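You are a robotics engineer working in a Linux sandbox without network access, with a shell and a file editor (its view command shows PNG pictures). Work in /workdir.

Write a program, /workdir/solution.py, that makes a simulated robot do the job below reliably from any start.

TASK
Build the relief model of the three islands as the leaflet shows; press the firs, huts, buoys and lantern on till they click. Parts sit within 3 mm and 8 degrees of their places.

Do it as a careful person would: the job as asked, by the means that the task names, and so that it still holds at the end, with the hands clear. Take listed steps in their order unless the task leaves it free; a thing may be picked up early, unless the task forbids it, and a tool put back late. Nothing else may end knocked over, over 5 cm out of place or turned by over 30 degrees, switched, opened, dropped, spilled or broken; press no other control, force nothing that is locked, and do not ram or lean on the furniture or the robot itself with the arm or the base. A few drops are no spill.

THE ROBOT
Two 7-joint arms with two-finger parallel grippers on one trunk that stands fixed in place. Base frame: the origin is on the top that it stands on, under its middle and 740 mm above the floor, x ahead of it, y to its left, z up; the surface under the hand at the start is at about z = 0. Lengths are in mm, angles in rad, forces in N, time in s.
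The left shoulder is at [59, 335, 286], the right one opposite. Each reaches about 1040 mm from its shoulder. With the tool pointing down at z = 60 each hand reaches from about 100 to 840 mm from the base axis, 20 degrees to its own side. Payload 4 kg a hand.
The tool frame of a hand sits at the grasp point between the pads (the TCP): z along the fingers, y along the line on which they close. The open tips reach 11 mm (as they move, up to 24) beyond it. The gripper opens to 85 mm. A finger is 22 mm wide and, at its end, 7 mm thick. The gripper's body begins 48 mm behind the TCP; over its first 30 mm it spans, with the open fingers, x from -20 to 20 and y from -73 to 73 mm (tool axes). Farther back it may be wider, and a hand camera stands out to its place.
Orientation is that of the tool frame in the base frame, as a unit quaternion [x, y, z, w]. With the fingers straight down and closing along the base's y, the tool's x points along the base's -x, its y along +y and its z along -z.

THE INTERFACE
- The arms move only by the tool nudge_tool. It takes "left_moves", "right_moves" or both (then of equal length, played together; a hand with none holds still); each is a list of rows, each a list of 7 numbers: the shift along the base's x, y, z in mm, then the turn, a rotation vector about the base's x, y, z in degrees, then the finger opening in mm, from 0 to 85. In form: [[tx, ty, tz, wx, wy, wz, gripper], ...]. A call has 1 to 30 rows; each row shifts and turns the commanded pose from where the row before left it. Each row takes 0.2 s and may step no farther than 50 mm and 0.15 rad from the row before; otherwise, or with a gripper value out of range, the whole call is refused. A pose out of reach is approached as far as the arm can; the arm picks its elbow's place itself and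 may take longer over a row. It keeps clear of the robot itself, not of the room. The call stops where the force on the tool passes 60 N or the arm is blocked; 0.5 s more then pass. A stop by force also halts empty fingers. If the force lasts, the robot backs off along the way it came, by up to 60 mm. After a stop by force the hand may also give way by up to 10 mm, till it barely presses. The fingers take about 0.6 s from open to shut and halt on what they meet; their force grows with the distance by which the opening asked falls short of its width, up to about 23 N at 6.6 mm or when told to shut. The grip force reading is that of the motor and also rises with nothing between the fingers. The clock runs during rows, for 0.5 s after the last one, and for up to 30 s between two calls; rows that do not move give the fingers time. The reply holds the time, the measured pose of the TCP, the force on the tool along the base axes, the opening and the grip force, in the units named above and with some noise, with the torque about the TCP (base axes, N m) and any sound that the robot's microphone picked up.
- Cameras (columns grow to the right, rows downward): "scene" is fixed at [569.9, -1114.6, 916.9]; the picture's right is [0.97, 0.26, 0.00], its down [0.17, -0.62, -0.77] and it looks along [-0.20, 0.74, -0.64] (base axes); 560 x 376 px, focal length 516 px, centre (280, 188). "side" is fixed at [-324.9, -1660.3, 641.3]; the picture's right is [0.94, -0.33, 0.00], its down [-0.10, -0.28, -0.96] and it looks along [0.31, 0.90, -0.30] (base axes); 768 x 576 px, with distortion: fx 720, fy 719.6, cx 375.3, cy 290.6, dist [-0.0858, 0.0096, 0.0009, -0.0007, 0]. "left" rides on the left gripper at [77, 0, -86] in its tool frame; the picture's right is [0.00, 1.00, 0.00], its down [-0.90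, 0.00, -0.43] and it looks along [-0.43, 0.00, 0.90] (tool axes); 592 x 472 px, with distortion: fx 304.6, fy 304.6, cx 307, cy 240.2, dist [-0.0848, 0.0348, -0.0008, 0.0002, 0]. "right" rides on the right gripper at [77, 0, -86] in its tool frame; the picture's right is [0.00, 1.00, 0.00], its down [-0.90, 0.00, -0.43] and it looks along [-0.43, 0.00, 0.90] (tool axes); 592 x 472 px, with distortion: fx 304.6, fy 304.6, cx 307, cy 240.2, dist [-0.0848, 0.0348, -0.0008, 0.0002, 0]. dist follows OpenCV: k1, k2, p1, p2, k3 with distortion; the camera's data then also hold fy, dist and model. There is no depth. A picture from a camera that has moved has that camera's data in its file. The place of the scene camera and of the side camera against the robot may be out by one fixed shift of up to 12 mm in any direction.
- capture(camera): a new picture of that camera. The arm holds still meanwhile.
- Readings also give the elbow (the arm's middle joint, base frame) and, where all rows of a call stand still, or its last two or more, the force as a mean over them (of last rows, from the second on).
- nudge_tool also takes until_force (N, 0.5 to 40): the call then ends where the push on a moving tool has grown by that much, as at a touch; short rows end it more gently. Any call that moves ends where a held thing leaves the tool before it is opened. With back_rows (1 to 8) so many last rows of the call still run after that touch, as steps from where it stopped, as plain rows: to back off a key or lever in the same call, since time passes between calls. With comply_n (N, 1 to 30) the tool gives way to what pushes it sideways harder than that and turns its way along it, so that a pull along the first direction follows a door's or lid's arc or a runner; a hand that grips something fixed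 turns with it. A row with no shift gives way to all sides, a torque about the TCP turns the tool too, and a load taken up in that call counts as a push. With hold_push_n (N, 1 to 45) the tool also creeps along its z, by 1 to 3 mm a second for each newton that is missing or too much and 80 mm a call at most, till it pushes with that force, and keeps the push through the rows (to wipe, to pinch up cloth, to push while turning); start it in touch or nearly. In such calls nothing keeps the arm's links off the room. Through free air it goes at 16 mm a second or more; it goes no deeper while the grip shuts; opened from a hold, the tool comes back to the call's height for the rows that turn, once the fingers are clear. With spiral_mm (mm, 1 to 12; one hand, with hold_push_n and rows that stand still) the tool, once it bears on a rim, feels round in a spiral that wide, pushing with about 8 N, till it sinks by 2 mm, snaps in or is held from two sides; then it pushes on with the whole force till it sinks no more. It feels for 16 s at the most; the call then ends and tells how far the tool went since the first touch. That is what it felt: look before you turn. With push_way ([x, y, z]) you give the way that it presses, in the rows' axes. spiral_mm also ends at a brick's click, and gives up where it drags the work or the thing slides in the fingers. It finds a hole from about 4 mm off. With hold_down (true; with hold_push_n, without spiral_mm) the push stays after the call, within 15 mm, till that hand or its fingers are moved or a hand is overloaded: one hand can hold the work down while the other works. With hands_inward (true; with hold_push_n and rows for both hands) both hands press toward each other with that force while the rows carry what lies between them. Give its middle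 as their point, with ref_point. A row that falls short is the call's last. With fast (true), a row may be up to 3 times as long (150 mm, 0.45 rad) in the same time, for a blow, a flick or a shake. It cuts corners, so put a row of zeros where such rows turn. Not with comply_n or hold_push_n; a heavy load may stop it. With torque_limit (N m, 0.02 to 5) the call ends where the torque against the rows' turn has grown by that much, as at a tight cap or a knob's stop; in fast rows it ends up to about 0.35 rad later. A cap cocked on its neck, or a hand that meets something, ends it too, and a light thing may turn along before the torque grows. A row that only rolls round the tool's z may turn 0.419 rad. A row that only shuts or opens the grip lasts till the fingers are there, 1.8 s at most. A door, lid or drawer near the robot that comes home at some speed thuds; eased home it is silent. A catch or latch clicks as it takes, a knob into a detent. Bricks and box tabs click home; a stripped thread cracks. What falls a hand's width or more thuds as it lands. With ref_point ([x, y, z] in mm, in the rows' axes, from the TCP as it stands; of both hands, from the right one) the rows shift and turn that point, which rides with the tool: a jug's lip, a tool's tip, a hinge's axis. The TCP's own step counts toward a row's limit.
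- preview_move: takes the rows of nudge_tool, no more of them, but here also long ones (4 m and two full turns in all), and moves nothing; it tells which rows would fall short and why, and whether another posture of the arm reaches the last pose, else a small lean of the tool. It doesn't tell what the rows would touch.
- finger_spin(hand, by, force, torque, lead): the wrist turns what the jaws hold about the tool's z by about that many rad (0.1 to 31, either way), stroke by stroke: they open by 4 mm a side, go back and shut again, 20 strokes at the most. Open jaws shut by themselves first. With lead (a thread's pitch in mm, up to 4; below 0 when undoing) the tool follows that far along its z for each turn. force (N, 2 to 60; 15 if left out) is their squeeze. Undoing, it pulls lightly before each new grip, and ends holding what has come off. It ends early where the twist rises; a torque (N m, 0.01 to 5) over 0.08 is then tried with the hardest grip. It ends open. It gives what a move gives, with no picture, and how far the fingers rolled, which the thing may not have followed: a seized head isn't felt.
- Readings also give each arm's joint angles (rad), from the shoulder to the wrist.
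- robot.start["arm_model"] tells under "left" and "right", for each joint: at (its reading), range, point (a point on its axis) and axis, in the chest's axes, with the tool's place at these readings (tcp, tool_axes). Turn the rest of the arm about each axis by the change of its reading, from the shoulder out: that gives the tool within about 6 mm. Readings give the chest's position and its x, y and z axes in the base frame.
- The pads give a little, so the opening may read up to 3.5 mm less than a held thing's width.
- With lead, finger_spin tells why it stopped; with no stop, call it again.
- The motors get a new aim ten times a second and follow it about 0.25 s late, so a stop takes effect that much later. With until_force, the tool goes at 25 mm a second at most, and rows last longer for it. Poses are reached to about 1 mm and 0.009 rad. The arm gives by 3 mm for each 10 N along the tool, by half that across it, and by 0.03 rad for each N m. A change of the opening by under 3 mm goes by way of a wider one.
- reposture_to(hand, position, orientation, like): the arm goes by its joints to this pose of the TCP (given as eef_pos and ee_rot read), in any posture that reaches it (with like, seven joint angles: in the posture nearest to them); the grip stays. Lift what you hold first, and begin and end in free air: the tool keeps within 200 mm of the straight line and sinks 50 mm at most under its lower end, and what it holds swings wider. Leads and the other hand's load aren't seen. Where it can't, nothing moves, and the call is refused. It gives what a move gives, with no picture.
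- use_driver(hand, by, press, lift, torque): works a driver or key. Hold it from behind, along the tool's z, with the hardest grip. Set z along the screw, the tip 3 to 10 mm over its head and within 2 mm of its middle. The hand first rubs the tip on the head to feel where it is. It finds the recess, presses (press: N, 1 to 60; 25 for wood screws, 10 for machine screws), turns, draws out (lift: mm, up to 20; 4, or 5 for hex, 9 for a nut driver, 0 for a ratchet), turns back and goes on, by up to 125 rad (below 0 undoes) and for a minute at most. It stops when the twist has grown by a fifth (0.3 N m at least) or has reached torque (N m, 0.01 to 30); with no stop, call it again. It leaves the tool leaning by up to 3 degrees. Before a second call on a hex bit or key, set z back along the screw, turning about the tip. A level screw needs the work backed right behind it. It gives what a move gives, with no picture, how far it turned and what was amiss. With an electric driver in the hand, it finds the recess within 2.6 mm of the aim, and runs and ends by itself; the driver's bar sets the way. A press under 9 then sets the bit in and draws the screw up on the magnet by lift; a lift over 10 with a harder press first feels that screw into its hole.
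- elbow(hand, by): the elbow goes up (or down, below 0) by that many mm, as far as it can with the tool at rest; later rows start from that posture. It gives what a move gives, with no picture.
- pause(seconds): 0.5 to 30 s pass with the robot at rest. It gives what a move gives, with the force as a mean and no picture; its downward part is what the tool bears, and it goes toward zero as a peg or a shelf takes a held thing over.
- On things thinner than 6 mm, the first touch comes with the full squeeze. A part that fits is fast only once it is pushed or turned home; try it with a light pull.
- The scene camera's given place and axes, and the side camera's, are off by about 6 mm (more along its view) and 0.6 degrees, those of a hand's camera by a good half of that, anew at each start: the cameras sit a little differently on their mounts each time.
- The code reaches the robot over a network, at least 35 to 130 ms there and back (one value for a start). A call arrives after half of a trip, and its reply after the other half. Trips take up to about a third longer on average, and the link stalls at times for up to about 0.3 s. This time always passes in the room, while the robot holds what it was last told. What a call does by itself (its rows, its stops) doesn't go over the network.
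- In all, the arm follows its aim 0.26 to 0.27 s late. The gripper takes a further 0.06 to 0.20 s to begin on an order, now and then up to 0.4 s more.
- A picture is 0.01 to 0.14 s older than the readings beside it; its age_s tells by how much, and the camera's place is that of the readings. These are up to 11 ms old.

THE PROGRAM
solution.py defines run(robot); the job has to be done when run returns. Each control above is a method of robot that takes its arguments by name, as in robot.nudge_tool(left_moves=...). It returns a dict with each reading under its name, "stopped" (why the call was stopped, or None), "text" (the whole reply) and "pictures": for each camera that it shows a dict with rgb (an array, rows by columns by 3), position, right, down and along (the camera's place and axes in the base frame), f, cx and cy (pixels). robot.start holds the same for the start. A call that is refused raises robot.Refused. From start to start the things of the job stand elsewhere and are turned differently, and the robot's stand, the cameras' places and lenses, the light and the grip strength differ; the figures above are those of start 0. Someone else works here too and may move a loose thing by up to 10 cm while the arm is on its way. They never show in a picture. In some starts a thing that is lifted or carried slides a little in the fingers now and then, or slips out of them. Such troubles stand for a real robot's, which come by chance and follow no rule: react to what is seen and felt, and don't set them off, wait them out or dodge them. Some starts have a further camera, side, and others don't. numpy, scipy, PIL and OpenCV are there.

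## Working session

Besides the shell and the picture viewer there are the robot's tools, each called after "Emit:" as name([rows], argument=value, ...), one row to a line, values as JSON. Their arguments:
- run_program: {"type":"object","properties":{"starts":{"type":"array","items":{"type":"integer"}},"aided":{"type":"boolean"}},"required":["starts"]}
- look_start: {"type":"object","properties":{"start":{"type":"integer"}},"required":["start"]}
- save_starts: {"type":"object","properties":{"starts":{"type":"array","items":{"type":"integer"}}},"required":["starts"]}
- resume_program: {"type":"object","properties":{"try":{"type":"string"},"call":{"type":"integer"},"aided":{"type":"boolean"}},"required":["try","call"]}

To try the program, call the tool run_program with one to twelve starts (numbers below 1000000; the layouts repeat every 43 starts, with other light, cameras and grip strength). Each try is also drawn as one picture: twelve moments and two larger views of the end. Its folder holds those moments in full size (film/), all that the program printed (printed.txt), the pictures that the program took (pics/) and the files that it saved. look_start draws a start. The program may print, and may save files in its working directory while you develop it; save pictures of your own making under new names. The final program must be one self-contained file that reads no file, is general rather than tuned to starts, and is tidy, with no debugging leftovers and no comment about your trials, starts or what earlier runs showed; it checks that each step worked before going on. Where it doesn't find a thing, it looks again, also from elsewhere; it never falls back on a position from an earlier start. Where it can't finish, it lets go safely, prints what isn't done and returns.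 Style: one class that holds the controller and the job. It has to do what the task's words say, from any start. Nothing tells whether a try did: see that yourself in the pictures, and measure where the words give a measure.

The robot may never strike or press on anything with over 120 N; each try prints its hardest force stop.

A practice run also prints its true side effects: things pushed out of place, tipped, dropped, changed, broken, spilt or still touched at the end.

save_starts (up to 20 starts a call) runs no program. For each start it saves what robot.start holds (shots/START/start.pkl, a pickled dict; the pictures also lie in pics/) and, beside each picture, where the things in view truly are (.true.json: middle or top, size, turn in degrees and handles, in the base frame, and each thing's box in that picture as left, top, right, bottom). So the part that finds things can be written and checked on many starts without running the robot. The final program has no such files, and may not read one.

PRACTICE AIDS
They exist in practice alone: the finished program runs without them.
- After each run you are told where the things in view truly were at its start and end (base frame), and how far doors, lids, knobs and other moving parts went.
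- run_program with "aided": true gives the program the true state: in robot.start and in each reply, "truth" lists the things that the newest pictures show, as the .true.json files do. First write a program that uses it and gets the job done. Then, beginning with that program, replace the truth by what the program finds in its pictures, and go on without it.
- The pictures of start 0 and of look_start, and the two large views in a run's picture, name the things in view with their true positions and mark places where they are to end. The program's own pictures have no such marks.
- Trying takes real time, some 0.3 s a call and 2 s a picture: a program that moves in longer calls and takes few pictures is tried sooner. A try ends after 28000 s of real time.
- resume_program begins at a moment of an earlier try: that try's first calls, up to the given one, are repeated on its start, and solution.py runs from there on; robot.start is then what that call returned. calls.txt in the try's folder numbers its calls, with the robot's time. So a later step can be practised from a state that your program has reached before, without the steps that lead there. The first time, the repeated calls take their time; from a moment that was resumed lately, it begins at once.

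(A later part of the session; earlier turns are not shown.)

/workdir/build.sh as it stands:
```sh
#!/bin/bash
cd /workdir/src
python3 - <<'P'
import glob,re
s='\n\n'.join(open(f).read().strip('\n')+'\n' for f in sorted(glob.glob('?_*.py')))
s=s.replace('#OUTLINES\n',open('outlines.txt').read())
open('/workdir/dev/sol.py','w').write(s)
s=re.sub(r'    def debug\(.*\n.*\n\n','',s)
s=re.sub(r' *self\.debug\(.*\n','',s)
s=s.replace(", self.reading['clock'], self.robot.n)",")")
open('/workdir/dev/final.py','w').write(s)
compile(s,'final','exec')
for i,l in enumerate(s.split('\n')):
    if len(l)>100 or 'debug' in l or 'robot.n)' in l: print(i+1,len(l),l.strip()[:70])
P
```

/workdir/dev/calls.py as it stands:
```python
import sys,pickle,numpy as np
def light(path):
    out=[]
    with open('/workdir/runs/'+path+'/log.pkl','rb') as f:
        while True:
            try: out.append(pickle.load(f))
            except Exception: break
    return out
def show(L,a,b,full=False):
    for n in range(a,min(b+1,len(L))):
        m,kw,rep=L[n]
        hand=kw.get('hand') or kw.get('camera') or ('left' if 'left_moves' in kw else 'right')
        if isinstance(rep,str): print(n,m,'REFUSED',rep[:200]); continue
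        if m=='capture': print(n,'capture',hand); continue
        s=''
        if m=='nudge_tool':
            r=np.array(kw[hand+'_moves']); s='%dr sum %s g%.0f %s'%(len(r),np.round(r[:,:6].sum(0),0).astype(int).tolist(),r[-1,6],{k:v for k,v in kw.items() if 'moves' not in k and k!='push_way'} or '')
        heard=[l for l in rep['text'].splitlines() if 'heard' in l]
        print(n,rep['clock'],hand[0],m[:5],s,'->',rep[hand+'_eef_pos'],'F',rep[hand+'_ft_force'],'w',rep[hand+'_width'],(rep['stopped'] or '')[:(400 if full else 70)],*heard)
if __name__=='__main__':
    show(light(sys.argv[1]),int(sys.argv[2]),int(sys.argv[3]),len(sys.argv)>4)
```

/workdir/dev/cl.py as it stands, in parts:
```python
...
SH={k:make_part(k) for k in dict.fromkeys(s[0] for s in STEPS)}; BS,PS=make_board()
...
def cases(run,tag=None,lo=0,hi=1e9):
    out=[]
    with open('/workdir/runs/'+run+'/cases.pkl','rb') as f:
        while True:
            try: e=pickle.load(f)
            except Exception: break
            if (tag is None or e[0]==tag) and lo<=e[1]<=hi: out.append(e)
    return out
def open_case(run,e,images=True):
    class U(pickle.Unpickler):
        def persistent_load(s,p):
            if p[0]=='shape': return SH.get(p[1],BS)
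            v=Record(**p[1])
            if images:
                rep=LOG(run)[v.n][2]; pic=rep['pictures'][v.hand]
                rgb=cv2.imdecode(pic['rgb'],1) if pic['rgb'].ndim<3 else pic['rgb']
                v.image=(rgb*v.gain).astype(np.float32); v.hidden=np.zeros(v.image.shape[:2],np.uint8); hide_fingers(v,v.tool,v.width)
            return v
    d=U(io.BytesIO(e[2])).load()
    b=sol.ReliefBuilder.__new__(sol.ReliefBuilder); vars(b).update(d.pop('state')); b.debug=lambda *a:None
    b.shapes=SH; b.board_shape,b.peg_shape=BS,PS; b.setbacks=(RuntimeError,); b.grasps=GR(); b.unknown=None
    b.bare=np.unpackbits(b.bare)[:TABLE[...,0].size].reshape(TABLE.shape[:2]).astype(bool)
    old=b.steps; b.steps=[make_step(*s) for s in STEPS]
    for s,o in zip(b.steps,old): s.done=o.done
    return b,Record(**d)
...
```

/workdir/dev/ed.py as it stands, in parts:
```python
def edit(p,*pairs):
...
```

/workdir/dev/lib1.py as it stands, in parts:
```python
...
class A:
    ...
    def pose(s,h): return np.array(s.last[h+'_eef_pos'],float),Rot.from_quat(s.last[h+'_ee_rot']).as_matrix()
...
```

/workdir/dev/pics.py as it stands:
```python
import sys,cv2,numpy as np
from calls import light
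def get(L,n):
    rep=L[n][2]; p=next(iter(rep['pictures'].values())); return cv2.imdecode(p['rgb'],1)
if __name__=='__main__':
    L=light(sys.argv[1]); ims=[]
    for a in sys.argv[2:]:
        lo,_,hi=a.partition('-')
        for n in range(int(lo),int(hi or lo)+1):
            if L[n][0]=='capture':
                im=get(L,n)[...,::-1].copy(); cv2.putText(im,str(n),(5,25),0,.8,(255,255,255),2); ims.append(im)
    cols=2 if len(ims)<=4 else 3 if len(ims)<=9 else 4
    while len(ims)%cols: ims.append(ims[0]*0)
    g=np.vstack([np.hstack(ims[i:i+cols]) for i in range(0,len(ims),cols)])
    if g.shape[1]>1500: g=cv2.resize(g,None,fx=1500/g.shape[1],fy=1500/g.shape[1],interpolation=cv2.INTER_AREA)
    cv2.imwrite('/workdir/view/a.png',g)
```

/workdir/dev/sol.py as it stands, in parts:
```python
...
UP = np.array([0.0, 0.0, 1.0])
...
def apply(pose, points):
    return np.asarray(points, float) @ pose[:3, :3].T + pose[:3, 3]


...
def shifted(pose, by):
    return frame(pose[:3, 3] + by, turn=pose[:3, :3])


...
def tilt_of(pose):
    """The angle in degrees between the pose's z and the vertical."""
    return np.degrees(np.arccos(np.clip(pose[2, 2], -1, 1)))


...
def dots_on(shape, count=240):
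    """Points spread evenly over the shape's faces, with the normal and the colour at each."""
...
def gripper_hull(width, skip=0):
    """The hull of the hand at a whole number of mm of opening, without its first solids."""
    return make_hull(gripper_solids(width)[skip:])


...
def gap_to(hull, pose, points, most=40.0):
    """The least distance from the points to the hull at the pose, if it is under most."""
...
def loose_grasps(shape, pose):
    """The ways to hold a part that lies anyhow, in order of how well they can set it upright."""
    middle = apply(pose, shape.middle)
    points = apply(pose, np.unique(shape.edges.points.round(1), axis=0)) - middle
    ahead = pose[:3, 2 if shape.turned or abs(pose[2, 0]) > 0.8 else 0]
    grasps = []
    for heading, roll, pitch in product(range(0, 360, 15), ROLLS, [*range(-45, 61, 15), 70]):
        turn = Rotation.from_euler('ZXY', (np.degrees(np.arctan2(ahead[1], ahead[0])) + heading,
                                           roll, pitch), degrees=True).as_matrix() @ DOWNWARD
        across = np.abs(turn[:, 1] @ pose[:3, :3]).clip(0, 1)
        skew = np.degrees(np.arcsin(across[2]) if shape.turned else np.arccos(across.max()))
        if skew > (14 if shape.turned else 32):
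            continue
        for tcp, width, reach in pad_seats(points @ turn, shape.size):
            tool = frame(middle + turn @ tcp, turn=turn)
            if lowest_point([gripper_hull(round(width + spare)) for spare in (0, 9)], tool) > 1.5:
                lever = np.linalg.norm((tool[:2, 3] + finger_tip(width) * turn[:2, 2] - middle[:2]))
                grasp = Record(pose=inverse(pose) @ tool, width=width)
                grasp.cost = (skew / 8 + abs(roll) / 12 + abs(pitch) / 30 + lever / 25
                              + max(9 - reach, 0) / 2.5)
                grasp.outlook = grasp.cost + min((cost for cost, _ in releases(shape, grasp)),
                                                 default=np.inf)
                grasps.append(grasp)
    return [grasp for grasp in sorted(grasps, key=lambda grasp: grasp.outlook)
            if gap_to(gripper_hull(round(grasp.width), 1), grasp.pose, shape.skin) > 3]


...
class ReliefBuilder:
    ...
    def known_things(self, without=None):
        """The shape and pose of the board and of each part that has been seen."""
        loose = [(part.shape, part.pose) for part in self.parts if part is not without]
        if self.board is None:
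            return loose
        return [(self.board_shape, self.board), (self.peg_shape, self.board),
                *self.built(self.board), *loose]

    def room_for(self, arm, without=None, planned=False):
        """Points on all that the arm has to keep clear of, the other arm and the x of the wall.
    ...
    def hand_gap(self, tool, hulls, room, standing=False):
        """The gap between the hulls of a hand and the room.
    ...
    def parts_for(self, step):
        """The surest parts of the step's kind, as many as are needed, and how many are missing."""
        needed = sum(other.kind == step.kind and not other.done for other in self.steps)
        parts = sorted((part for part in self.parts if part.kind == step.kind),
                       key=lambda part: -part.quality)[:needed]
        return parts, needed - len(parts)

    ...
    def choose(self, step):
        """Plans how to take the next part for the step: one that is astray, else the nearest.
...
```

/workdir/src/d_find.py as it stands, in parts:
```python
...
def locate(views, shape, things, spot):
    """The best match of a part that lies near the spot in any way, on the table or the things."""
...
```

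View /workdir/view/a.png

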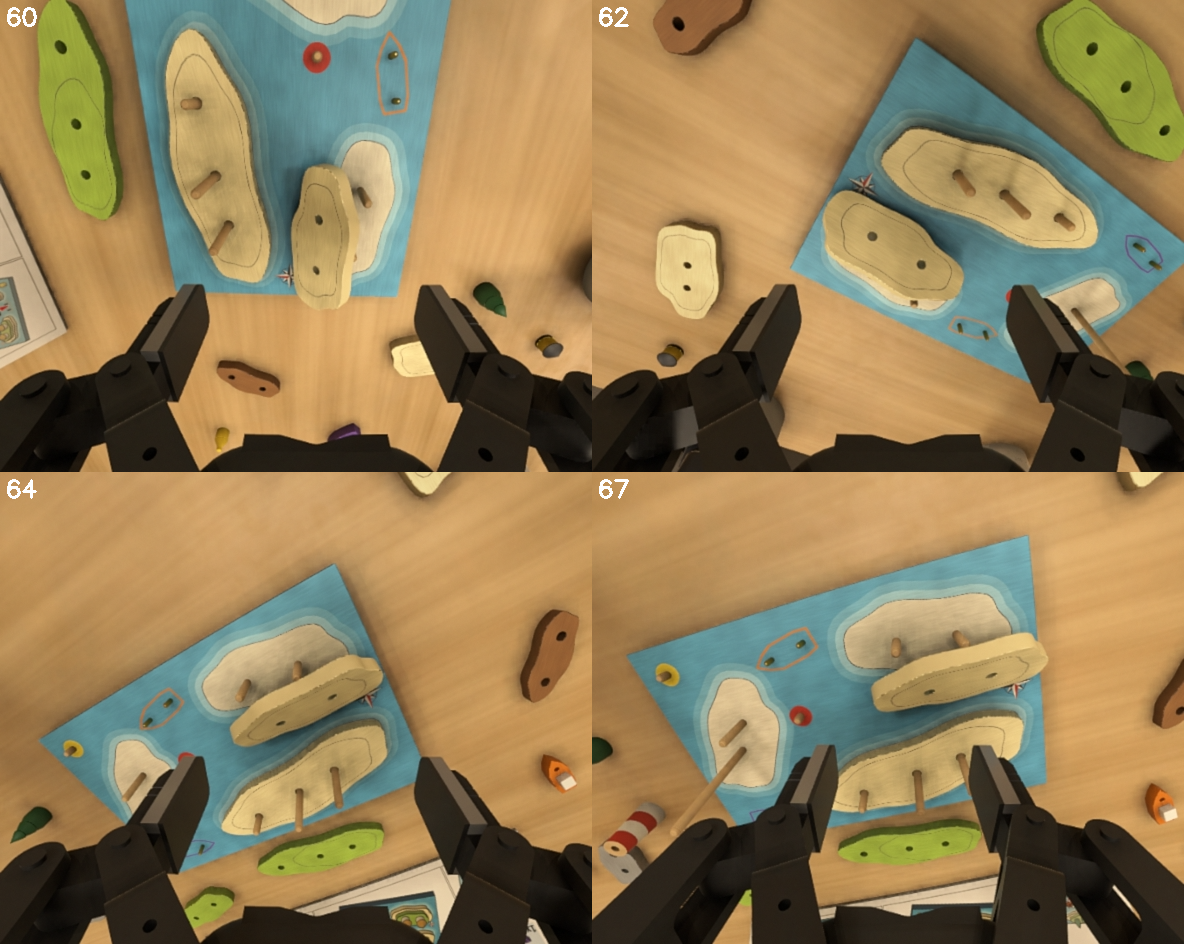

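```bash
cd /workdir/dev; cat > t1.py <<'P'
from cl import *
import sys
run=sys.argv[1]
e=cases(run,'choose',int(sys.argv[2]),int(sys.argv[2]))[-1]
b,d=open_case(run,e,False)
plan=b.choose(d.step)
part=plan.part
np.set_printoptions(precision=2,suppress=True)
print(plan.purpose,plan.cost,plan.grasp.cost,plan.take.cost,plan.put.cost,plan.grasp.width,plan.take.opening)
print(plan.take.tool); print(part.pose); print(plan.grasp.pose)
pts=apply(part.pose,np.vstack([part.shape.skin,part.shape.edges.points]))
for dz in range(20,-1,-2):
    t=shifted(plan.take.tool,dz*UP)
    print(dz,gap_to(gripper_hull(round(plan.take.opening)),t,pts), b.hand_gap(t,[gripper_hull(round(plan.take.opening))],b.room_for(plan.arm,part)))
G=loose_grasps(part.shape,part.pose)
print(len(G))
for g in G[:25]:
    t=part.pose@g.pose
    print(round(g.cost,1),round(g.outlook,1),round(g.width,1),g.pose[:3,3],t[:3,1],t[:3,2], round(b.hand_gap(t,[gripper_hull(round(g.width+9))],b.room_for(plan.arm,part),True),1))
P
python3 t1.py 026_start210 64
```

```text
Traceback (most recent call last):
  File "/workdir/dev/t1.py", line 6, in <module>
    plan=b.choose(d.step)
  File "/workdir/dev/sol.py", line 1930, in choose
    parts = sorted(self.parts_for(step)[0], key=lambda part: (
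                   ~~~~~~~~~~~~~~^^^^^^
  File "/workdir/dev/sol.py", line 1708, in parts_for
    needed = sum(other.kind == step.kind and not other.done for other in self.steps)
  File "/workdir/dev/sol.py", line 1708, in <genexpr>
    needed = sum(other.kind == step.kind and not other.done for other in self.steps)
                               ^^^^^^^^^
AttributeError: 'int' object has no attribute 'kind'
```

```bash
cd /workdir/dev; sed -i 's/b.choose(d.step)/b.choose(b.steps[d.step])/' t1.py; python3 t1.py 026_start210 64
```

```text
relay 14.988612375662164 3.44377192516703 0.08691379742671157 11.457926653068423 40.16627502443494 56.16627502443494
[[ -0.96   0.29   0.   299.  ]
 [  0.29   0.96   0.   -79.31]
 [  0.    -0.    -1.    57.8 ]
 [  0.     0.     0.     1.  ]]
[[ -0.03   0.71   0.71 292.22]
 [ -1.    -0.07   0.02 -42.21]
 [  0.06  -0.71   0.71  35.14]
 [  0.     0.     0.     1.  ]]
[[-0.26 -0.96 -0.06 38.1 ]
 [-0.69  0.14  0.71 -8.77]
 [-0.67  0.22 -0.71 20.16]
 [ 0.    0.    0.    1.  ]]
20 5.940914154052734 20.252214431762695
18 5.076972961425781 20.252214431762695
16 4.196306228637695 20.252214431762695
14 3.897012710571289 20.25165557861328
12 2.130159378051758 20.25165557861328
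10 1.4181833267211914 18.91550636291504
8 0.9501991271972656 16.9158878326416
6 -0.6882534027099609 14.91627311706543
4 -0.6882534027099609 13.59366226196289
2 -1.996612548828125 13.59366226196289
0 -3.1045475006103516 13.59366226196289
13207
3.4 5.1 40.2 [38.1  -8.77 20.16] [-0.29 -0.96  0.  ] [ 0.  0. -1.] 18.7
3.4 5.1 40.2 [38.02 -7.72 19.1 ] [-0.29 -0.96  0.  ] [ 0.  0. -1.] 18.7
3.4 5.1 40.2 [38.1  -8.77 20.16] [ 0.29  0.96 -0.  ] [ 0.  0. -1.] 18.7
3.4 5.1 40.2 [38.02 -7.72 19.1 ] [ 0.29  0.96 -0.  ] [ 0.  0. -1.] 18.7
3.9 5.2 40.2 [39.25 -3.77 21.89] [-0.29 -0.96  0.  ] [-0.25  0.08 -0.97] 17.0
3.9 5.2 40.2 [39.25 -3.77 21.89] [ 0.29  0.96 -0.  ] [-0.25  0.08 -0.97] 17.0
4.5 5.4 54.0 [ 6.65 -1.99 16.53] [ 0.82 -0.03 -0.57] [-0.57  0.02 -0.82] -18.9
4.5 5.4 54.0 [ 6.65 -1.99 16.53] [-0.82  0.03  0.57] [-0.57  0.02 -0.82] -18.9
4.5 5.4 40.2 [39.43 -4.52 23.17] [-0.29 -0.96  0.  ] [-0.25  0.08 -0.97] 17.0
4.5 5.4 40.2 [39.43 -4.52 23.17] [ 0.29  0.96 -0.  ] [-0.25  0.08 -0.97] 17.0
3.9 5.6 40.9 [38.86 -2.22 19.23] [-0.29 -0.96  0.  ] [-0.25  0.08 -0.97] 13.6
3.9 5.6 40.9 [38.86 -2.22 19.23] [ 0.29  0.96 -0.  ] [-0.25  0.08 -0.97] 13.6
3.9 5.6 40.9 [39.05 -2.97 20.52] [-0.29 -0.96  0.  ] [-0.25  0.08 -0.97] 17.3
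3.9 5.6 40.9 [39.05 -2.97 20.52] [ 0.29  0.96 -0.  ] [-0.25  0.08 -0.97] 17.3
4.8 5.6 54.0 [13.55 -1.86 16.36] [ 0.82 -0.03 -0.57] [-0.57  0.02 -0.82] -17.4
4.8 5.6 54.0 [13.55 -1.86 16.36] [-0.82  0.03  0.57] [-0.57  0.02 -0.82] -17.4
4.8 5.7 51.5 [-14.09  -1.51  16.98] [ 0.82 -0.03 -0.57] [-0.57  0.02 -0.82] -6.5
4.8 5.7 51.5 [-14.09  -1.51  16.98] [-0.82  0.03  0.57] [-0.57  0.02 -0.82] -6.5
4.0 5.7 40.2 [38.19 -9.83 21.22] [-0.29 -0.96  0.  ] [ 0.  0. -1.] 18.7
4.0 5.7 40.2 [38.19 -9.83 21.22] [ 0.29  0.96 -0.  ] [ 0.  0. -1.] 18.7
4.6 5.7 54.0 [ 6.58 -1.73 15.06] [ 0.82 -0.03 -0.57] [-0.57  0.02 -0.82] -18.9
4.6 5.7 54.0 [ 6.58 -1.73 15.06] [-0.82  0.03  0.57] [-0.57  0.02 -0.82] -18.9
4.9 5.7 53.5 [ 2.86 -1.73 16.84] [ 0.82 -0.03 -0.57] [-0.54  0.28 -0.79] -17.1
4.9 5.7 53.5 [ 2.86 -1.73 16.84] [-0.82  0.03  0.57] [-0.54  0.28 -0.79] -17.1
4.9 5.7 53.1 [ 8.21 -2.06 14.85] [-0.78  0.24  0.57] [-0.55  0.17 -0.82] -6.2
```

```bash
cd /workdir/dev; cat ed.py; ls ../runs/*/cases.pkl | wc -l; ls ../runs/*/cases.pkl | cut -d/ -f3 | cut -d_ -f1 | uniq -c; nproc; cat mcrun.sh; cp sol.py sol_old.py; python3 - <<'P'
from ed import edit
edit('f_plan.py',
("""    return [grasp for grasp in sorted(grasps, key=lambda grasp: grasp.outlook)
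            if gap_to(gripper_hull(round(grasp.width), 1), grasp.pose, shape.skin) > 3]
""","""    surface = dots_on(shape, 1500).points
    return [grasp for grasp in sorted(grasps, key=lambda grasp: grasp.outlook)
            if gap_to(gripper_hull(round(grasp.width), 1), grasp.pose, shape.skin) > 3
            and gap_to(gripper_hull(round(grasp.width + 9)), grasp.pose, surface) > 2]
"""))
P
cd ..; ./build.sh; cd dev; time python3 t1.py 026_start210 64
```

```text
def edit(p,*pairs):
    p='/workdir/src/'+p; s=open(p).read()
    for x in pairs:
        if len(x)==2:
            a,b=x; assert s.count(a)==1,(s.count(a),a); s=s.replace(a,b)
        else:
            a,e,b=x; assert s.count(a)==1,(s.count(a),a); i=s.index(a); j=s.index(e,i) if e else len(s); s=s[:i]+b+s[j:]
    open(p,'w').write(s)
57
      8 019
     12 020
     12 021
     12 022
      1 023
     12 026
2
export OMP_NUM_THREADS=1 OPENBLAS_NUM_THREADS=1
timeout 560 python3 $1 "range($2,$3,2)" > mc0.txt 2>&1 &
timeout 560 python3 $1 "range($2+1,$3,2)" > mc1.txt 2>&1; wait
cat mc0.txt mc1.txt | awk '{s+=$3} END {print NR,s}'
relay 17.362092826429993 6.05445670890267 0.2582205562269575 11.049415561300368 11.372307772463676 27.372307772463678
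[[ -0.18  -0.82   0.54 272.53]
 [ -0.96   0.03  -0.28  -2.33]
 [  0.21  -0.57  -0.79  65.26]
 [  0.     0.     0.     1.  ]]
[[ -0.03   0.71   0.71 292.22]
 [ -1.    -0.07   0.02 -42.21]
 [  0.06  -0.71   0.71  35.14]
 [  0.     0.     0.     1.  ]]
[[  0.98  -0.03   0.21 -37.38]
 [ -0.21  -0.18   0.96 -37.73]
 [  0.01  -0.98  -0.18   8.06]
 [  0.     0.     0.     1.  ]]
20 5.08323860168457 13.577116012573242
18 3.7464218139648438 11.994634628295898
16 2.8169479370117188 11.742898941040039
14 1.318450927734375 10.713329315185547
12 1.0526809692382812 11.137353897094727
10 2.199833869934082 11.561376571655273
8 3.346986770629883 11.545511245727539
6 4.494138717651367 10.766937255859375
4 5.641292095184326 11.190961837768555
2 6.480552673339844 11.599851608276367
0 5.199671745300293 10.684175491333008
8722
4.5 5.4 54.0 [ 6.65 -1.99 16.53] [ 0.82 -0.03 -0.57] [-0.57  0.02 -0.82] -18.9
4.5 5.4 54.0 [ 6.65 -1.99 16.53] [-0.82  0.03  0.57] [-0.57  0.02 -0.82] -18.9
4.8 5.6 54.0 [13.55 -1.86 16.36] [ 0.82 -0.03 -0.57] [-0.57  0.02 -0.82] -17.4
4.8 5.6 54.0 [13.55 -1.86 16.36] [-0.82  0.03  0.57] [-0.57  0.02 -0.82] -17.4
4.8 5.7 51.5 [-14.09  -1.51  16.98] [ 0.82 -0.03 -0.57] [-0.57  0.02 -0.82] -6.5
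4.8 5.7 51.5 [-14.09  -1.51  16.98] [-0.82  0.03  0.57] [-0.57  0.02 -0.82] -6.5
4.6 5.7 54.0 [ 6.58 -1.73 15.06] [ 0.82 -0.03 -0.57] [-0.57  0.02 -0.82] -18.9
4.6 5.7 54.0 [ 6.58 -1.73 15.06] [-0.82  0.03  0.57] [-0.57  0.02 -0.82] -18.9
4.9 5.7 53.5 [ 2.86 -1.73 16.84] [ 0.82 -0.03 -0.57] [-0.54  0.28 -0.79] -17.1
4.9 5.7 53.5 [ 2.86 -1.73 16.84] [-0.82  0.03  0.57] [-0.54  0.28 -0.79] -17.1
4.9 5.7 53.1 [ 8.21 -2.06 14.85] [-0.78  0.24  0.57] [-0.55  0.17 -0.82] -6.2
4.9 5.7 53.1 [ 8.21 -2.06 14.85] [ 0.78 -0.24 -0.57] [-0.55  0.17 -0.82] -6.2
5.0 5.8 54.0 [10.04 -1.88 16.56] [ 0.82 -0.03 -0.57] [-0.54  0.28 -0.79] -10.2
5.0 5.8 54.0 [10.04 -1.88 16.56] [-0.82  0.03  0.57] [-0.54  0.28 -0.79] -10.2
5.0 5.8 54.0 [ 9.58 -1.64 15.15] [ 0.82 -0.03 -0.57] [-0.54  0.28 -0.79] -11.3
5.0 5.8 54.0 [ 9.58 -1.64 15.15] [-0.82  0.03  0.57] [-0.54  0.28 -0.79] -11.3
4.4 5.8 53.5 [-0.34 -1.54 15.14] [ 0.82 -0.03 -0.57] [-0.57  0.02 -0.82] -13.1
4.4 5.8 53.5 [-0.34 -1.54 15.14] [-0.82  0.03  0.57] [-0.57  0.02 -0.82] -13.1
5.0 5.8 53.5 [-0.27 -1.8  16.62] [ 0.82 -0.03 -0.57] [-0.57  0.02 -0.82] -13.1
5.0 5.8 53.5 [-0.27 -1.8  16.62] [-0.82  0.03  0.57] [-0.57  0.02 -0.82] -13.1
5.0 5.9 53.0 [20.47 -2.28 16.15] [ 0.82 -0.03 -0.57] [-0.57  0.02 -0.82] -10.5
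5.0 5.9 53.0 [20.47 -2.28 16.15] [-0.82  0.03  0.57] [-0.57  0.02 -0.82] -10.5
4.8 5.9 54.0 [13.48 -1.6  14.88] [ 0.82 -0.03 -0.57] [-0.57  0.02 -0.82] -17.4
4.8 5.9 54.0 [13.48 -1.6  14.88] [-0.82  0.03  0.57] [-0.57  0.02 -0.82] -17.4
5.1 5.9 54.0 [ 3.47 -2.38 18.17] [ 0.82 -0.03 -0.57] [-0.56 -0.24 -0.79] -7.5
real	0m19.:00s
user	0m20.159s
sys	0m0.036s
```

```bash
cd /workdir/dev; cat > t2.py <<'P'
from cl import *
import sys,glob,sol_old,time
np.set_printoptions(precision=1,suppress=True)
runs=sorted(p.split('/')[-2] for p in glob.glob('../runs/*/cases.pkl'))[int(sys.argv[1])::2]
new=sol.loose_grasps
for run in runs:
    last=None
    for e in cases(run,'choose'):
        try: b,d=open_case(run,e,False)
        except Exception as x: continue
        step=b.steps[d.step]
        ps=[p for p in b.parts_for(step)[0] if p.astray]
        if not ps: continue
        if last is not None and np.linalg.norm(ps[0].middle-last)<4: continue
        last=ps[0].middle
        out=[]
        for f in (sol_old.loose_grasps,new):
            b,d=open_case(run,e,False); step=b.steps[d.step]
            sol.loose_grasps=f
            try:
                p=b.choose(step)
                g=gap_to(gripper_hull(round(p.grasp.width+9)),p.grasp.pose,dots_on(p.part.shape,1500).points)
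                out.append(f'{p.purpose} c{p.cost:.1f} w{p.grasp.width:.0f} gap{g:.1f}')
                if g>2: break
            except RuntimeError as x: out.append('NONE')
        print(run,e[1],step.kind,round(tilt_of(ps[0].pose)),' -> '.join(out),flush=True)
P
export OMP_NUM_THREADS=1 OPENBLAS_NUM_THREADS=1
timeout 560 python3 t2.py 0 > o0.txt 2>&1 & timeout 560 python3 t2.py 1 > o1.txt 2>&1; wait; cat o0.txt o1.txt | wc -l; cat o0.txt o1.txt | grep -e '->' -e NONE -e Err; tail -n1 o0.txt o1.txt; cat o0.txt o1.txt | grep -o 'gap.*$' | sort | uniq -c | tr '\n' ' '
```

```text
30
AttributeError: 'types.SimpleNamespace' object has no attribute 'reluctance'
AttributeError: 'types.SimpleNamespace' object has no attribute 'reluctance'
==> o0.txt <==
AttributeError: 'types.SimpleNamespace' object has no attribute 'reluctance'

==> o1.txt <==
AttributeError: 'types.SimpleNamespace' object has no attribute 'reluctance'
```

```bash
cd /workdir/dev; sed -i "s/^    old=b.steps;/    for a in b.arms: vars(a).setdefault('reluctance',2.0); vars(a).setdefault('source',None)\n    old=b.steps;/" cl.py
export OMP_NUM_THREADS=1 OPENBLAS_NUM_THREADS=1
timeout 560 python3 t2.py 0 > o0.txt 2>&1 & timeout 560 python3 t2.py 1 > o1.txt 2>&1; wait; cat o0.txt o1.txt | wc -l; cat o0.txt o1.txt | grep -e '->' -e NONE -e Err; tail -n1 o0.txt o1.txt; cat o0.txt o1.txt | grep -o 'gap.*$' | sort | uniq -c | tr '\n' ' '
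```

```text
53
026_start206 148 long sand 29 relay c12.8 w31 gap-1.1 -> relay c13.7 w51 gap3.2
026_start208 134 round sand 26 relay c9.9 w33 gap-1.0 -> relay c9.9 w53 gap3.3
026_start210 64 oval sand 45 relay c15.0 w40 gap-3.8 -> relay c17.4 w11 gap2.2
026_start210 127 oval sand 46 relay c20.5 w40 gap-3.9 -> relay c18.7 w12 gap3.0
026_start210 202 oval sand 55 relay c28.8 w40 gap-3.7 -> relay c17.2 w12 gap4.4
026_start201 63 oval sand 43 relay c15.4 w40 gap-3.8 -> relay c19.8 w46 gap2.7
026_start201 126 oval sand 50 relay c20.8 w40 gap-3.5 -> relay c19.4 w12 gap3.7
026_start205 61 oval sand 137 relay c21.6 w40 gap-2.9 -> relay c22.5 w13 gap2.2
026_start207 555 orange boat 88 relay c4.8 w12 gap1.4 -> relay c5.2 w12 gap4.4
==> o0.txt <==
026_start210 731 purple boat 88 relay c6.5 w46 gap4.6

==> o1.txt <==
026_start209 378 fir 0 relay c4.8 w21 gap4.6
      1 gap-1.0 -> relay c9.9 w53 gap3.3       1 gap-1.1 -> relay c13.7 w51 gap3.2       1 gap-2.9 -> relay c22.5 w13 gap2.2       1 gap-3.5 -> relay c19.4 w12 gap3.7       1 gap-3.7 -> relay c17.2 w12 gap4.4       1 gap-3.8 -> relay c17.4 w11 gap2.2       1 gap-3.8 -> relay c19.8 w46 gap2.7       1 gap-3.9 -> relay c18.7 w12 gap3.0       1 gap1.4 -> relay c5.2 w12 gap4.4       1 gap2.1       1 gap3.0       1 gap3.6       2 gap3.8       1 gap3.9       2 gap4.0       1 gap4.2       6 gap4.3       9 gap4.4       6 gap4.5       9 gap4.6       3 gap4.7       2 gap4.8 
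```

```bash
cd /workdir; grep -n -B12 -A14 'no way there' runs/026_start202/trace.txt | cut -c1-130 | head -50; echo; awk '/STEP long sand/,/STEP oval sand/' runs/026_start206/trace.txt | cut -c1-130; echo;  awk '/STEP red buoy/,/STEP purple/' runs/026_start208/trace.txt | cut -c1-130; echo; awk '/STEP orange/,/XXX/' runs/026_start207/trace.txt | cut -c1-130; cat dev/wrap.sh; grep -n -A25 'inject' dev/devrun.py | head -90
```

```text
148-    low -0.22 [0.5 0.1] [ 0.2 -0.2 -0.4] heard: snap
149-    board 0.89 0.32 [0.  0.3] 0.05
150-    seen 0.90 1.00 [ 0.2 -0.2 -0.2]
151-    STEP fir 885.20 371
152-    confirm 0.83 1.00 [ 0.9 -0.1 -0. ] 0.76
153-    plan right seat 5.30 [-6.1  0.  28.6] 30.00 30.00 [ 155.6 -374.5   18.8] 0.95
154-    pick [-0.  -0.5  0.2] -0.10
155-    INJECT [ 225.3 -357.6   80.8]
156-Setback: the fir left the fingers. 908.9 381
157-    confirm 0.94 1.00 [-0.2  0.4  0. ] 0.74
158-    plan left seat 5.64 [-1.9  0.  27.5] 7.00 7.00 [ 188.5 -363.2   18.8] 0.95
159-    pick [ 0.  -0.2 -0.7] -0.10
160:Setback: it found no way there; nothing moved. 949.4 399
161-    put down 1.35 [ 150.  -170.     0.2] 0.00 6.89
162:Setback: it found no way there; nothing moved. 955.1 402
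163-    put down 1.48 [  90.  -140.     0.2] 0.00 6.89
164-    confirm 0.93 1.00 [0.6 0.3 0. ] 0.50
165-    plan left seat 3.81 [ 0.   0.  26.3] 0.00 0.00 [  90.6 -139.7   18.8] 0.95
166-    pick [ 0.7 -0.1 -0.3] -0.20
167-    grip 0.77 [-0.6 -0.1 -0.1] 0.79 [-0.8 -0.  -0. ] 0.41 0.00
168-    board 0.87 0.29 [ 0.1 -0. ] -0.50
169-    feel [-0.2  0.8  0.6] [ 0.9 -0.5  1. ] (np.False_, np.False_, False) [ 0.  -0.1 -1.1]
170-    low 0.16 [0.3 1.1] [-1.2  2.7  6.2] heard: snap
171-    board 0.91 0.33 [0.1 0.1] -0.01
172-    seen 0.88 1.00 [0.2 0.2 0.6]
173-    STEP fir 1011.90 426
174-    confirm 0.92 1.00 [ 0.4 -0.7  0. ] 0.84
175-    plan left seat 1.30 [ 0.   0.  26.3] 0.00 0.00 [466.6 -82.6  18.8] 0.95
176-    pick [ 0.2  0.1 -0.7] -1.20

    STEP long sand 57.10 23
    confirm 0.93 1.00 [ 1.2  0.1 -0. ] 0.78
    plan right seat 3.76 [ 3.5  1.2 23.7] 7.00 7.00 [ 117.5 -548.3    5.5] 0.95
    pick [ 0.1  0.7 -0.5] -0.05
    INJECT [ 386.6 -406.9  116.2]
Setback: the long sand left the fingers. 85.9 34
    board 0.85 0.92 [ 0.6 -1.8] 0.08
    examine [ 421.1 -454.5   18. ] 0.19 0.55 [ 594.4 -435.2   63.2] 135.09
    board 0.84 0.92 [-0.7  1.2] -0.11
    board 0.86 0.91 [-0.1  0.2] -0.02
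    examine [  -8.8 -351.5   18. ] 0.20 0.96 [  50.3 -316.6   72.3] 60.59
    board 0.93 0.54 [1.1 0.3] 0.06
    board 0.85 0.80 [-1.7  0.5] -0.02
    examine [   6.9 -498.6   18. ] 0.18 0.97 [ -86.5 -541.2   11.4] 173.09
    examine [ -21.7 -388.8   18. ] 0.16 0.94 [-124.4 -343.1   14.6] 14.92
    examine [-23.1 -71.1  18. ] 0.15 1.00 [ -90.  -116.6   29.5] 15.90
Setback: the long sand was not found. 380.9 139
    board 0.85 0.87 [ 0.8 -1.1] 0.00
    examine [ 421.  -453.6   18. ] 0.89 1.00 [ 440.8 -460.6   17.9] 28.85
    confirm 0.92 0.95 [ 0.2  0.3 -0. ] 1.00
    plan right relay 12.76 [ 16.3 -17.5  24.3] 10.00 18.87 [ 441.  -460.4   17.9] 1.00
    pick [0.4 0.7 0.1] -31.14
Setback: the fingers did not close on the long sand. 426.4 156
    confirm 0.86 1.00 [-0.  -0.1 -0. ] 0.87
    plan right slide 3.18 [14.5 -1.6 35.5] 0.00 0.00 [ 456.5 -459.4    5.5] 0.95
    board 0.95 0.93 [0.1 0.2] 0.02
    examine [ 492.8 -424.3   18. ] 0.81 1.00 [ 478.6 -466.9    5.9] 1.02
    confirm 0.95 1.00 [-0.3  0.3 -0. ] 1.00
    confirm 0.96 1.00 [-0.1  0.3 -0. ] 1.00
    plan right seat 8.18 [41.5 -0.7 23.7] 7.00 7.00 [ 478.2 -466.2    5.5] 1.00
    pick [ 0.1 -0.6  0.7] -0.94
    grip 0.76 [ 0.1  0.4 -0. ] 0.76 [ 0.1  0.4 -0.2] 0.29 0.00
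    board 0.86 0.44 [-0.4 -0.1] -0.06
    feel [-0.4  0.5 -0.5] [-1.2  2.6 -0.1] (np.False_, np.False_, True) [ 0.   0.5 -1.9]
    low -0.08 [-0.4  0.6] [ 0.5 -1.2  0.2] 
    board 0.89 0.67 [-0.2  0.2] 0.00
    seen 0.93 1.00 [-0.2  0.5 -1.5]
    STEP oval sand 524.80 201

    STEP red buoy 1224.10 523
    confirm 0.89 1.00 [-0.3  0.4 -0. ] 0.83
    plan left seat 4.32 [ 0.   0.  26.5] 0.00 0.00 [ 153.7 -164.1   12.3] 0.95
    pick [-0.4 -0.2 -0.1] -0.60
    grip 0.01 [-0.3 -0.5 -0. ] 0.05 [ 7.1 -0.2  5.2] 0.10 -4.00
Setback: the red buoy sits badly in the fingers. 1257.7 538
    put down 0.95 [ 150. -155.    0.] 0.00 0.00
    confirm 0.00 1.00 [-0.  -1.2 -0. ] 0.50
Setback: the red buoy is not where it was seen. 1277.0 547
    examine [ 134.1 -173.    18. ] 0.77 1.00 [ 134.8 -171.9    6.8] 112.76
    confirm 0.78 1.00 [-0.3  1.  -0. ] 1.00
    plan left relay 8.87 [-6.4 21.4 13.3] 45.00 67.76 [ 134.5 -170.9    6.8] 1.00
    pick [-0.4  0.1 -0.3] -0.39
    put down 4.37 [134.9 -49.5   6.1] 20.00 47.88
    confirm 0.91 1.00 [ 0.7 -2.7 -0. ] 0.50
    plan left seat 3.03 [ 0.   0.  26.5] 0.00 0.00 [135.6 -52.2  12.3] 0.95
    pick [-0.1  0.7  0.2] -0.70
    grip 0.71 [-0.5  0.6  0. ] 0.74 [-0.7  0.6  0. ] 1.19 0.00
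    board 0.85 0.19 [-0.3  0.6] 0.41
    feel [ 0.5 -2.8  0.6] [ 0.  -2.7  0.2] (np.False_, np.False_, False) [ 0.   0.1 -1.7]
    low -0.19 [ 0.  -0.6] [ 0.5 -0.1  0.8] heard: snap
    board 0.90 0.25 [-0.2  0. ] 0.02
    seen 0.84 1.00 [0.  0.1 0.2]
    STEP purple boat 1395.90 594

    STEP orange boat 1130.60 534
    confirm 0.90 1.00 [ 0.4 -0.8  0. ] 0.72
    plan left seat 2.67 [ 3.4  0.  26.4] 0.00 0.00 [309.5 466.4  10. ] 0.95
    pick [-1.7 -0.3  0.2] 0.40
    INJECT [269.5  37.9  92.3]
Setback: the orange boat left the fingers. 1151.8 544
    board 0.89 0.26 [0.  1.4] -0.15
    examine [311.   70.3  18. ] 0.63 1.00 [312.5  69.5  27.6] 88.17
    confirm 0.76 1.00 [ 0.3 -0.1 -0. ] 1.00
    plan left relay 4.78 [ -0.  -19.8  31.4] 15.00 73.17 [312.8  69.5  27.6] 1.00
    pick [ 0.2  1.5 -0.1] 0.81
    put down 2.22 [ 405.  -151.6    0. ] 0.00 73.10
Setback: the left arm has no clear way. 1217.5 563
    put down 2.52 [ 478.3 -137.1    0. ] 0.00 73.10
    confirm 0.85 1.00 [-1.   0.7  0. ] 0.50
    plan left seat 3.16 [ 3.4  0.  26.4] 0.00 0.00 [ 479.  -139.3   10. ] 0.95
    pick [-0.5 -0.9  0.3] 0.50
    grip 0.74 [-0.6 -0.1 -0. ] 0.73 [-0.5 -0.1 -0. ] 0.39 0.00
    board 0.93 0.17 [ 0.5 -0.7] 0.02
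    feel [-0.1 -0.2  0.1] [ 2.4 -0.3 -0.1] (np.False_, np.False_, True) [-0.   0.3 -1.9]
    low -0.03 [-0.3  0.6] [-0.6  0.1  0. ] 
    board 0.96 0.29 [ 0.  -0.1] 0.00
    seen 0.81 1.00 [-0.5 -0.1  0.5]
The model is built.
cat > /workdir/solution.py <<X
import sys; sys.path.insert(0,'/workdir/dev'); import sol,devrun
def run(robot): devrun.run(robot,$1)
X
50:def make(r,inject):
51-    n=number(r.start)
52:    b=Faulty(r); b.rate=inject.get(n,inject.get('all',0)); b.rng=np.random.default_rng(inject.get('seed',0)*100+int(abs(sum(r.start['left_eef_pos']))*10)); return b
53-MV,LOC=sol.make_view,sol.locate
54:def run(robot,inject={},resume=None):
55-    r=Rec(robot,load('/workdir/runs/'+resume[0]),resume[1]) if resume else Rec(robot)
56-    t=time.time(); c=time.process_time(); said=[]
57-    open('sol_used.py','w').write(open(sol.__file__).read())
58-    def both(*a,**k):
59-        builtins.print(*a,file=r.trace)
60-        if 'file' not in k: said.append(' '.join(map(str,a)))
61-    def mv(p,g): v=MV(p,g); v.gain=g; return v
62-    def loc(views,shape,things,spot):
63-        m=LOC(views,shape,things,spot); b.dump('locate',views=views,kind=shape.kind,spot=spot,pose=m.pose,score=m.score); return m
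64-    sol.print=both; sol.make_view=mv; sol.locate=loc
65-    import signal
66-    class TooLong(BaseException): pass
67-    def stop(*a): raise TooLong('cpu cap')
68-    try: signal.signal(signal.SIGVTALRM,stop); signal.setitimer(signal.ITIMER_VIRTUAL,1500)
69-    except Exception as e: both('no cap',e)
70:    try: b=make(r,inject); b.cases=open('cases.pkl','wb'); b.build()
71-    except (Exception,TooLong):
72-        traceback.print_exc(file=r.trace); said.append(traceback.format_exc()[-300:])
73-    print(sum('Setback' in x for x in said),'setbacks;',said[-1],'real',round(time.time()-t),'cpu',round(time.process_time()-c))
```

```bash
cd /workdir/dev; python3 pics.py 026_start206 36-47 140-149; sed -n '/^def strays/,$p' ../src/d_find.py
```

```text
def strays(view, shape, things):
    """The places where the view shows the shape's colours although none of the things has them.

    Each comes with the area that shows, as a share of what the whole part would cover.
    """
    own = np.max([likeness(view.image, ink) for ink in set(shape.dots.inks)], axis=0)
    amiss = ((own > 0.5) | colour_mask(view, shape.key)) & (expected_in(view, things) < 0.5)
    for blob in patches(amiss & (view.hidden == 0), (3, 3), 7):
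        spot = cast(view, blob.mean(0), BOARD_TOP)
        reach = np.linalg.norm(spot - view.pose[:3, 3])
        share = 5 * len(blob) * (reach / view.focal[0] / shape.size) ** 2
        if reach < SIGHT and 0.06 < share < 5:
            yield spot, share


def guess_poses(views, shape, things, spot, support, count=10):
    """Poses near the spot, turned any way, in which the shape covers colours that are amiss.

    Its lowest point lies between the table and the height support. Many random poses are rated,
    and the best of them are improved by ever smaller random steps.
    """
    def rate(turns, places):
        matrices = turns.as_matrix().astype(np.float32).transpose(0, 2, 1)
        points = (dots.points - shape.middle).astype(np.float32) @ matrices
        resting = -points[..., 2].min(1)
        places[:, 2] = np.clip(places[:, 2], resting, resting + support)
        points += places[:, None]
        total = 0
        for view, maps in zip(views, evidence):
            pixels = project(view, points)
            toward = unit(view.pose[:3, 3] - places)
            area = np.maximum(turns.inv().apply(toward) @ dots.normals.T, 0)
            for ink, image in maps.items():
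                own = dots.inks == ink
                total = total + (sample(image, pixels[:, own]) * area[:, own]).sum(1)
        return total

    dots, evidence = shape.dots, []
    for view in views:
        expected = np.maximum(expected_in(view, things), 0.3)
        evidence.append({ink: ((likeness(view.image, ink) - expected) * (view.hidden == 0))
                         .astype(np.float32) for ink in set(dots.inks)})
    random = np.random.default_rng(0)
    turns = Rotation.from_quat(random.normal(size=(8000, 4)))
    places = spot + random.normal(size=(8000, 3)) * (10 + shape.size / 8)
    places[:, 2] = random.uniform(0, 75, 8000)
    kept = np.argsort(-rate(turns, places))[:80]
    for stride in np.geomspace(0.5, 0.04, 16):
        parents = np.repeat(kept, 12)
        steps = stride * random.normal(size=(len(parents), 6))
        steps[::12] = 0
        turns = Rotation.from_rotvec(steps[:, 3:]) * turns[parents]
        places = places[parents] + steps[:, :3] * shape.size / 4
        scores = rate(turns, places)
        kept = np.arange(0, len(parents), 12) + scores.reshape(-1, 12).argmax(1)
    poses = []
    for number in kept[np.argsort(-scores[kept])]:
        pose = frame(places[number], turn=turns[number].as_matrix()) @ frame(-shape.middle)
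        axes = [2] if shape.turned else [0, 2]
        if all(distance(pose, other) > 10 or np.abs(pose - other)[:3, axes].max() > 0.25
               for other in poses):
            poses.append(pose)
    return poses[:count]


def locate(views, shape, things, spot):
    """The best match of a part that lies near the spot in any way, on the table or the things."""
    def rested(pose, reaches):
        match = fit(views, shape, pose, (5, 5, 5, 15, 15, 15), reaches)
        foot = apply(match.pose, shape.vertices)[:, 2].min()
        match.score -= 0.02 * np.clip(max(foot - support, -foot) - 2, 0, 8)
        return match

    points = np.vstack([apply(pose, thing.skin) for thing, pose in things])
    near = np.linalg.norm((points - spot)[:, :2], axis=1) < shape.size / 2 + 15
    support = points[near, 2].max(initial=0)
    poses = guess_poses(views, shape, things, spot, support)
    poses += [pose @ frame(shape.middle, turn=spin(np.pi * axis)) @ frame(-shape.middle)
              for pose in poses[:2] for axis in np.eye(3)]
    matches = sorted((rested(pose, (8, 5, 3, 2)) for pose in poses), key=lambda match: -match.score)
    return best_of(rested(match.pose, (5, 3, 2, 2)) for match in matches[:4])
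```

View /workdir/view/a.png

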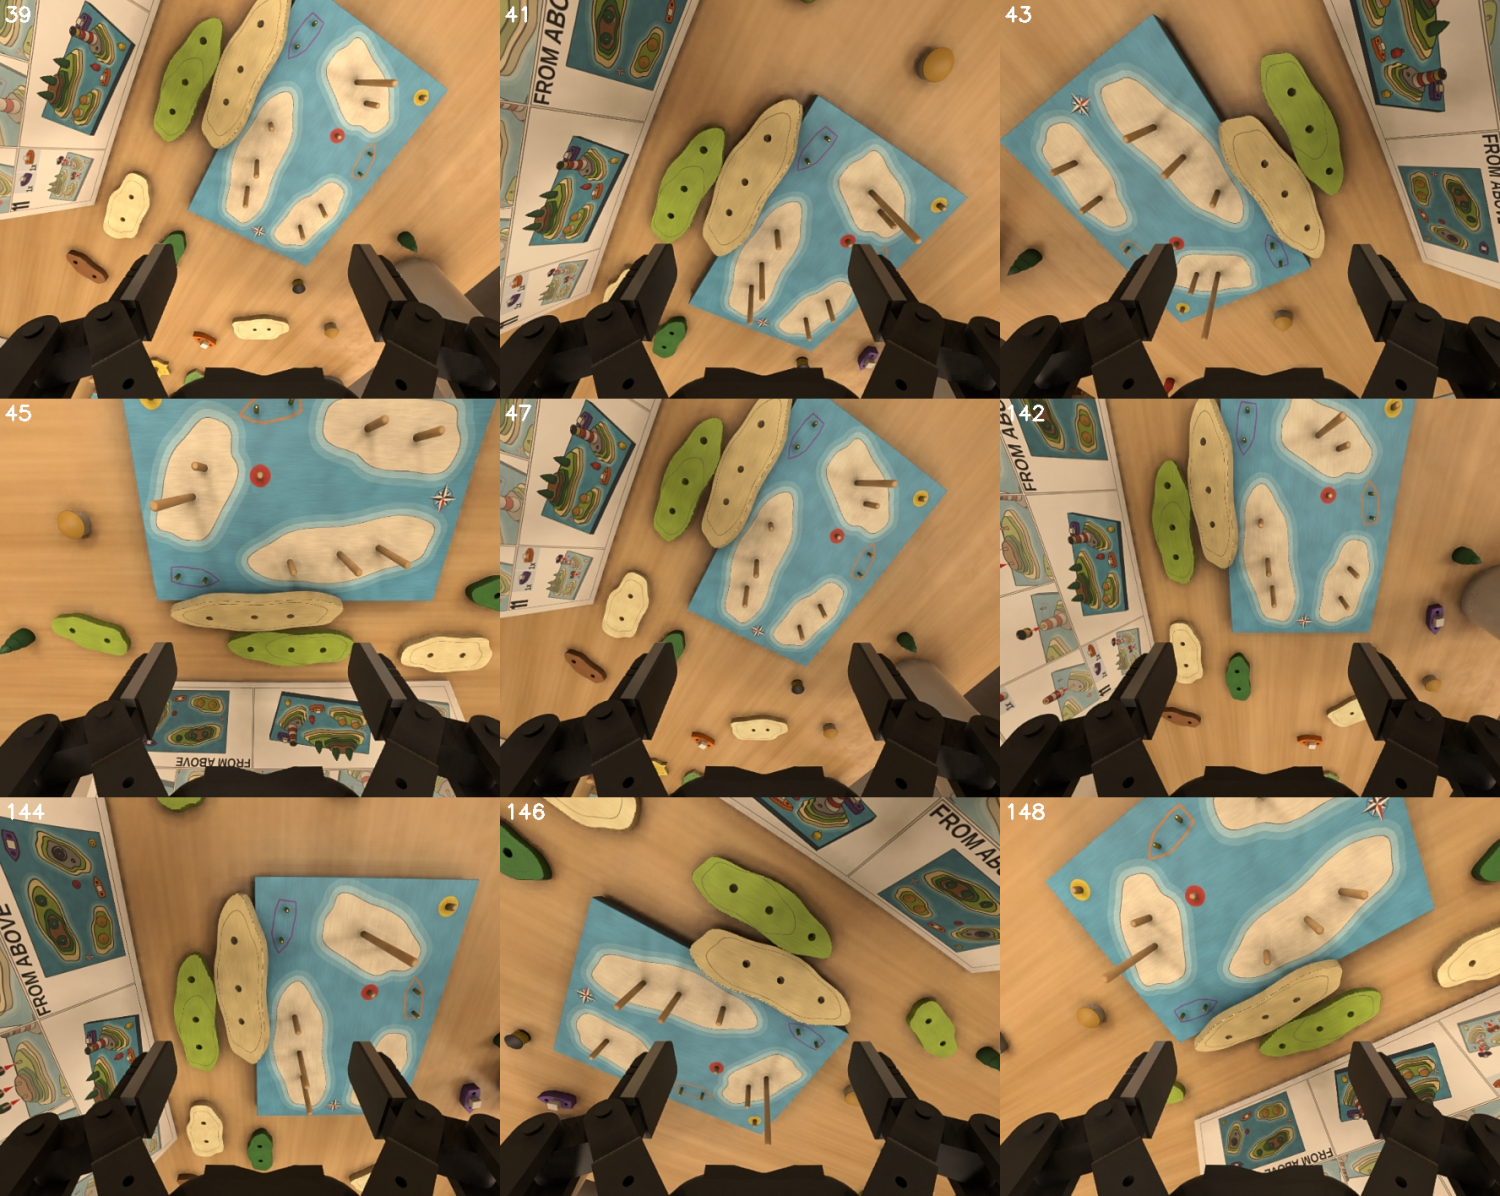

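```bash
cd /workdir/dev; python3 - <<'P'
from ed import edit
edit('d_find.py',
("""        places[:, 2] = np.clip(places[:, 2], resting, resting + support)
""","""        places[:, :2] = np.clip(places[:, :2], spot[:2] - leeway, spot[:2] + leeway)
        places[:, 2] = np.clip(places[:, 2], resting, resting + support)
"""),
("    dots, evidence = shape.dots, []\n","    dots, evidence, leeway = shape.dots, [], 45 + shape.size / 10\n"))
P
cd ..; ./build.sh; cd dev; cat > t3.py <<'P'
from cl import *
import sys,glob,time
np.set_printoptions(precision=0,suppress=True)
runs=sorted(p.split('/')[-2] for p in glob.glob('../runs/*/cases.pkl'))[int(sys.argv[1])::2]
for run in runs:
    for e in cases(run,'locate'):
        try: b,d=open_case(run,e)
        except Exception as x: continue
        sh=SH[d.kind]
        old=apply(d.pose,sh.middle)
        if np.abs(old-d.spot)[:2].max()<30 and d.score>0.6 and 'sand' not in d.kind: continue
        m=sol.locate(d.views,sh,b.known_things(),d.spot)
        print(run,e[1],d.kind,(old-d.spot)[:2],round(d.score,2),(m.middle-d.spot)[:2],round(m.score,2),'***' if abs(m.score-d.score)>.08 else '',flush=True)
P
export OMP_NUM_THREADS=1 OPENBLAS_NUM_THREADS=1
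timeout 560 python3 t3.py 0 > o0.txt 2>&1 & timeout 560 python3 t3.py 1 > o1.txt 2>&1; wait; cat o0.txt o1.txt
```

```text
020_start24 242 tower [-27.  17.] 0.17 [-27.  17.] 0.17 
020_start24 255 tower [-4. 45.] 0.13 [ 9. 17.] 0.18 
021_start66 44 long sand [10. -9.] 0.87 [10. -9.] 0.87 
026_start202 95 round sand [-3. -3.] 0.85 [-3. -3.] 0.85 
026_start206 45 long sand [173.  19.] 0.19 [20. -6.] 0.85 ***
026_start206 58 long sand [59. 35.] 0.2 [57. 35.] 0.21 
026_start206 79 long sand [-93. -43.] 0.18 [-63.  55.] 0.16 
026_start206 85 long sand [-103.   46.] 0.16 [-62. -59.] 0.18 
026_start206 133 long sand [-67. -46.] 0.15 [-59. -57.] 0.13 
026_start206 148 long sand [20. -7.] 0.89 [20. -7.] 0.89 
026_start206 181 long sand [-14. -43.] 0.81 [-14. -43.] 0.8 
026_start208 134 round sand [-9.  3.] 0.73 [-9.  3.] 0.73 
026_start208 172 round sand [  2. -10.] 0.87 [  2. -10.] 0.87 
026_start210 64 oval sand [-9.  1.] 0.84 [-9.  1.] 0.84 
026_start210 80 oval sand [-11.  -0.] 0.83 [-11.  -0.] 0.83 
026_start210 109 oval sand [-11.  -0.] 0.72 [-11.  -0.] 0.72 
026_start210 127 oval sand [ -8. -12.] 0.7 [ -8. -12.] 0.7 
026_start210 148 oval sand [ -9. -13.] 0.82 [ -9. -13.] 0.82 
026_start210 164 oval sand [-13.  -8.] 0.83 [-13.  -8.] 0.83 
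026_start210 186 oval sand [-11. -28.] 0.7 [-11. -28.] 0.7 
026_start210 202 oval sand [-14. -14.] 0.74 [-14. -14.] 0.74 
026_start201 63 oval sand [-11.  -7.] 0.8 [-11.  -7.] 0.8 
026_start201 79 oval sand [-12.  -4.] 0.85 [-12.  -4.] 0.85 
026_start201 108 oval sand [-10. -17.] 0.77 [-10. -17.] 0.77 
026_start201 126 oval sand [-11. -21.] 0.81 [-11. -21.] 0.81 
026_start201 163 oval sand [  27. -140.] 0.25 [ 21. -69.] 0.17 
026_start201 173 oval sand [-26.   4.] 0.74 [-26.   4.] 0.74 
026_start203 99 round sand [-3. 26.] 0.81 [-3. 26.] 0.81 
026_start203 358 tower [ 62. -44.] 0.05 [-18. -44.] 0.03 
026_start205 61 oval sand [-10.   1.] 0.68 [-10.   1.] 0.68 
026_start205 77 oval sand [-11.  -1.] 0.68 [-11.  -1.] 0.68 
026_start205 106 oval sand [-11.  -0.] 0.72 [-11.  -0.] 0.72 
```

```bash
cd /workdir; bash dev/wrap.sh "inject={'all':.15,'seed':11}"; df -h /workdir | tail -1
```

```text
/dev/vda        252G  5.8G   76G   8% /
```

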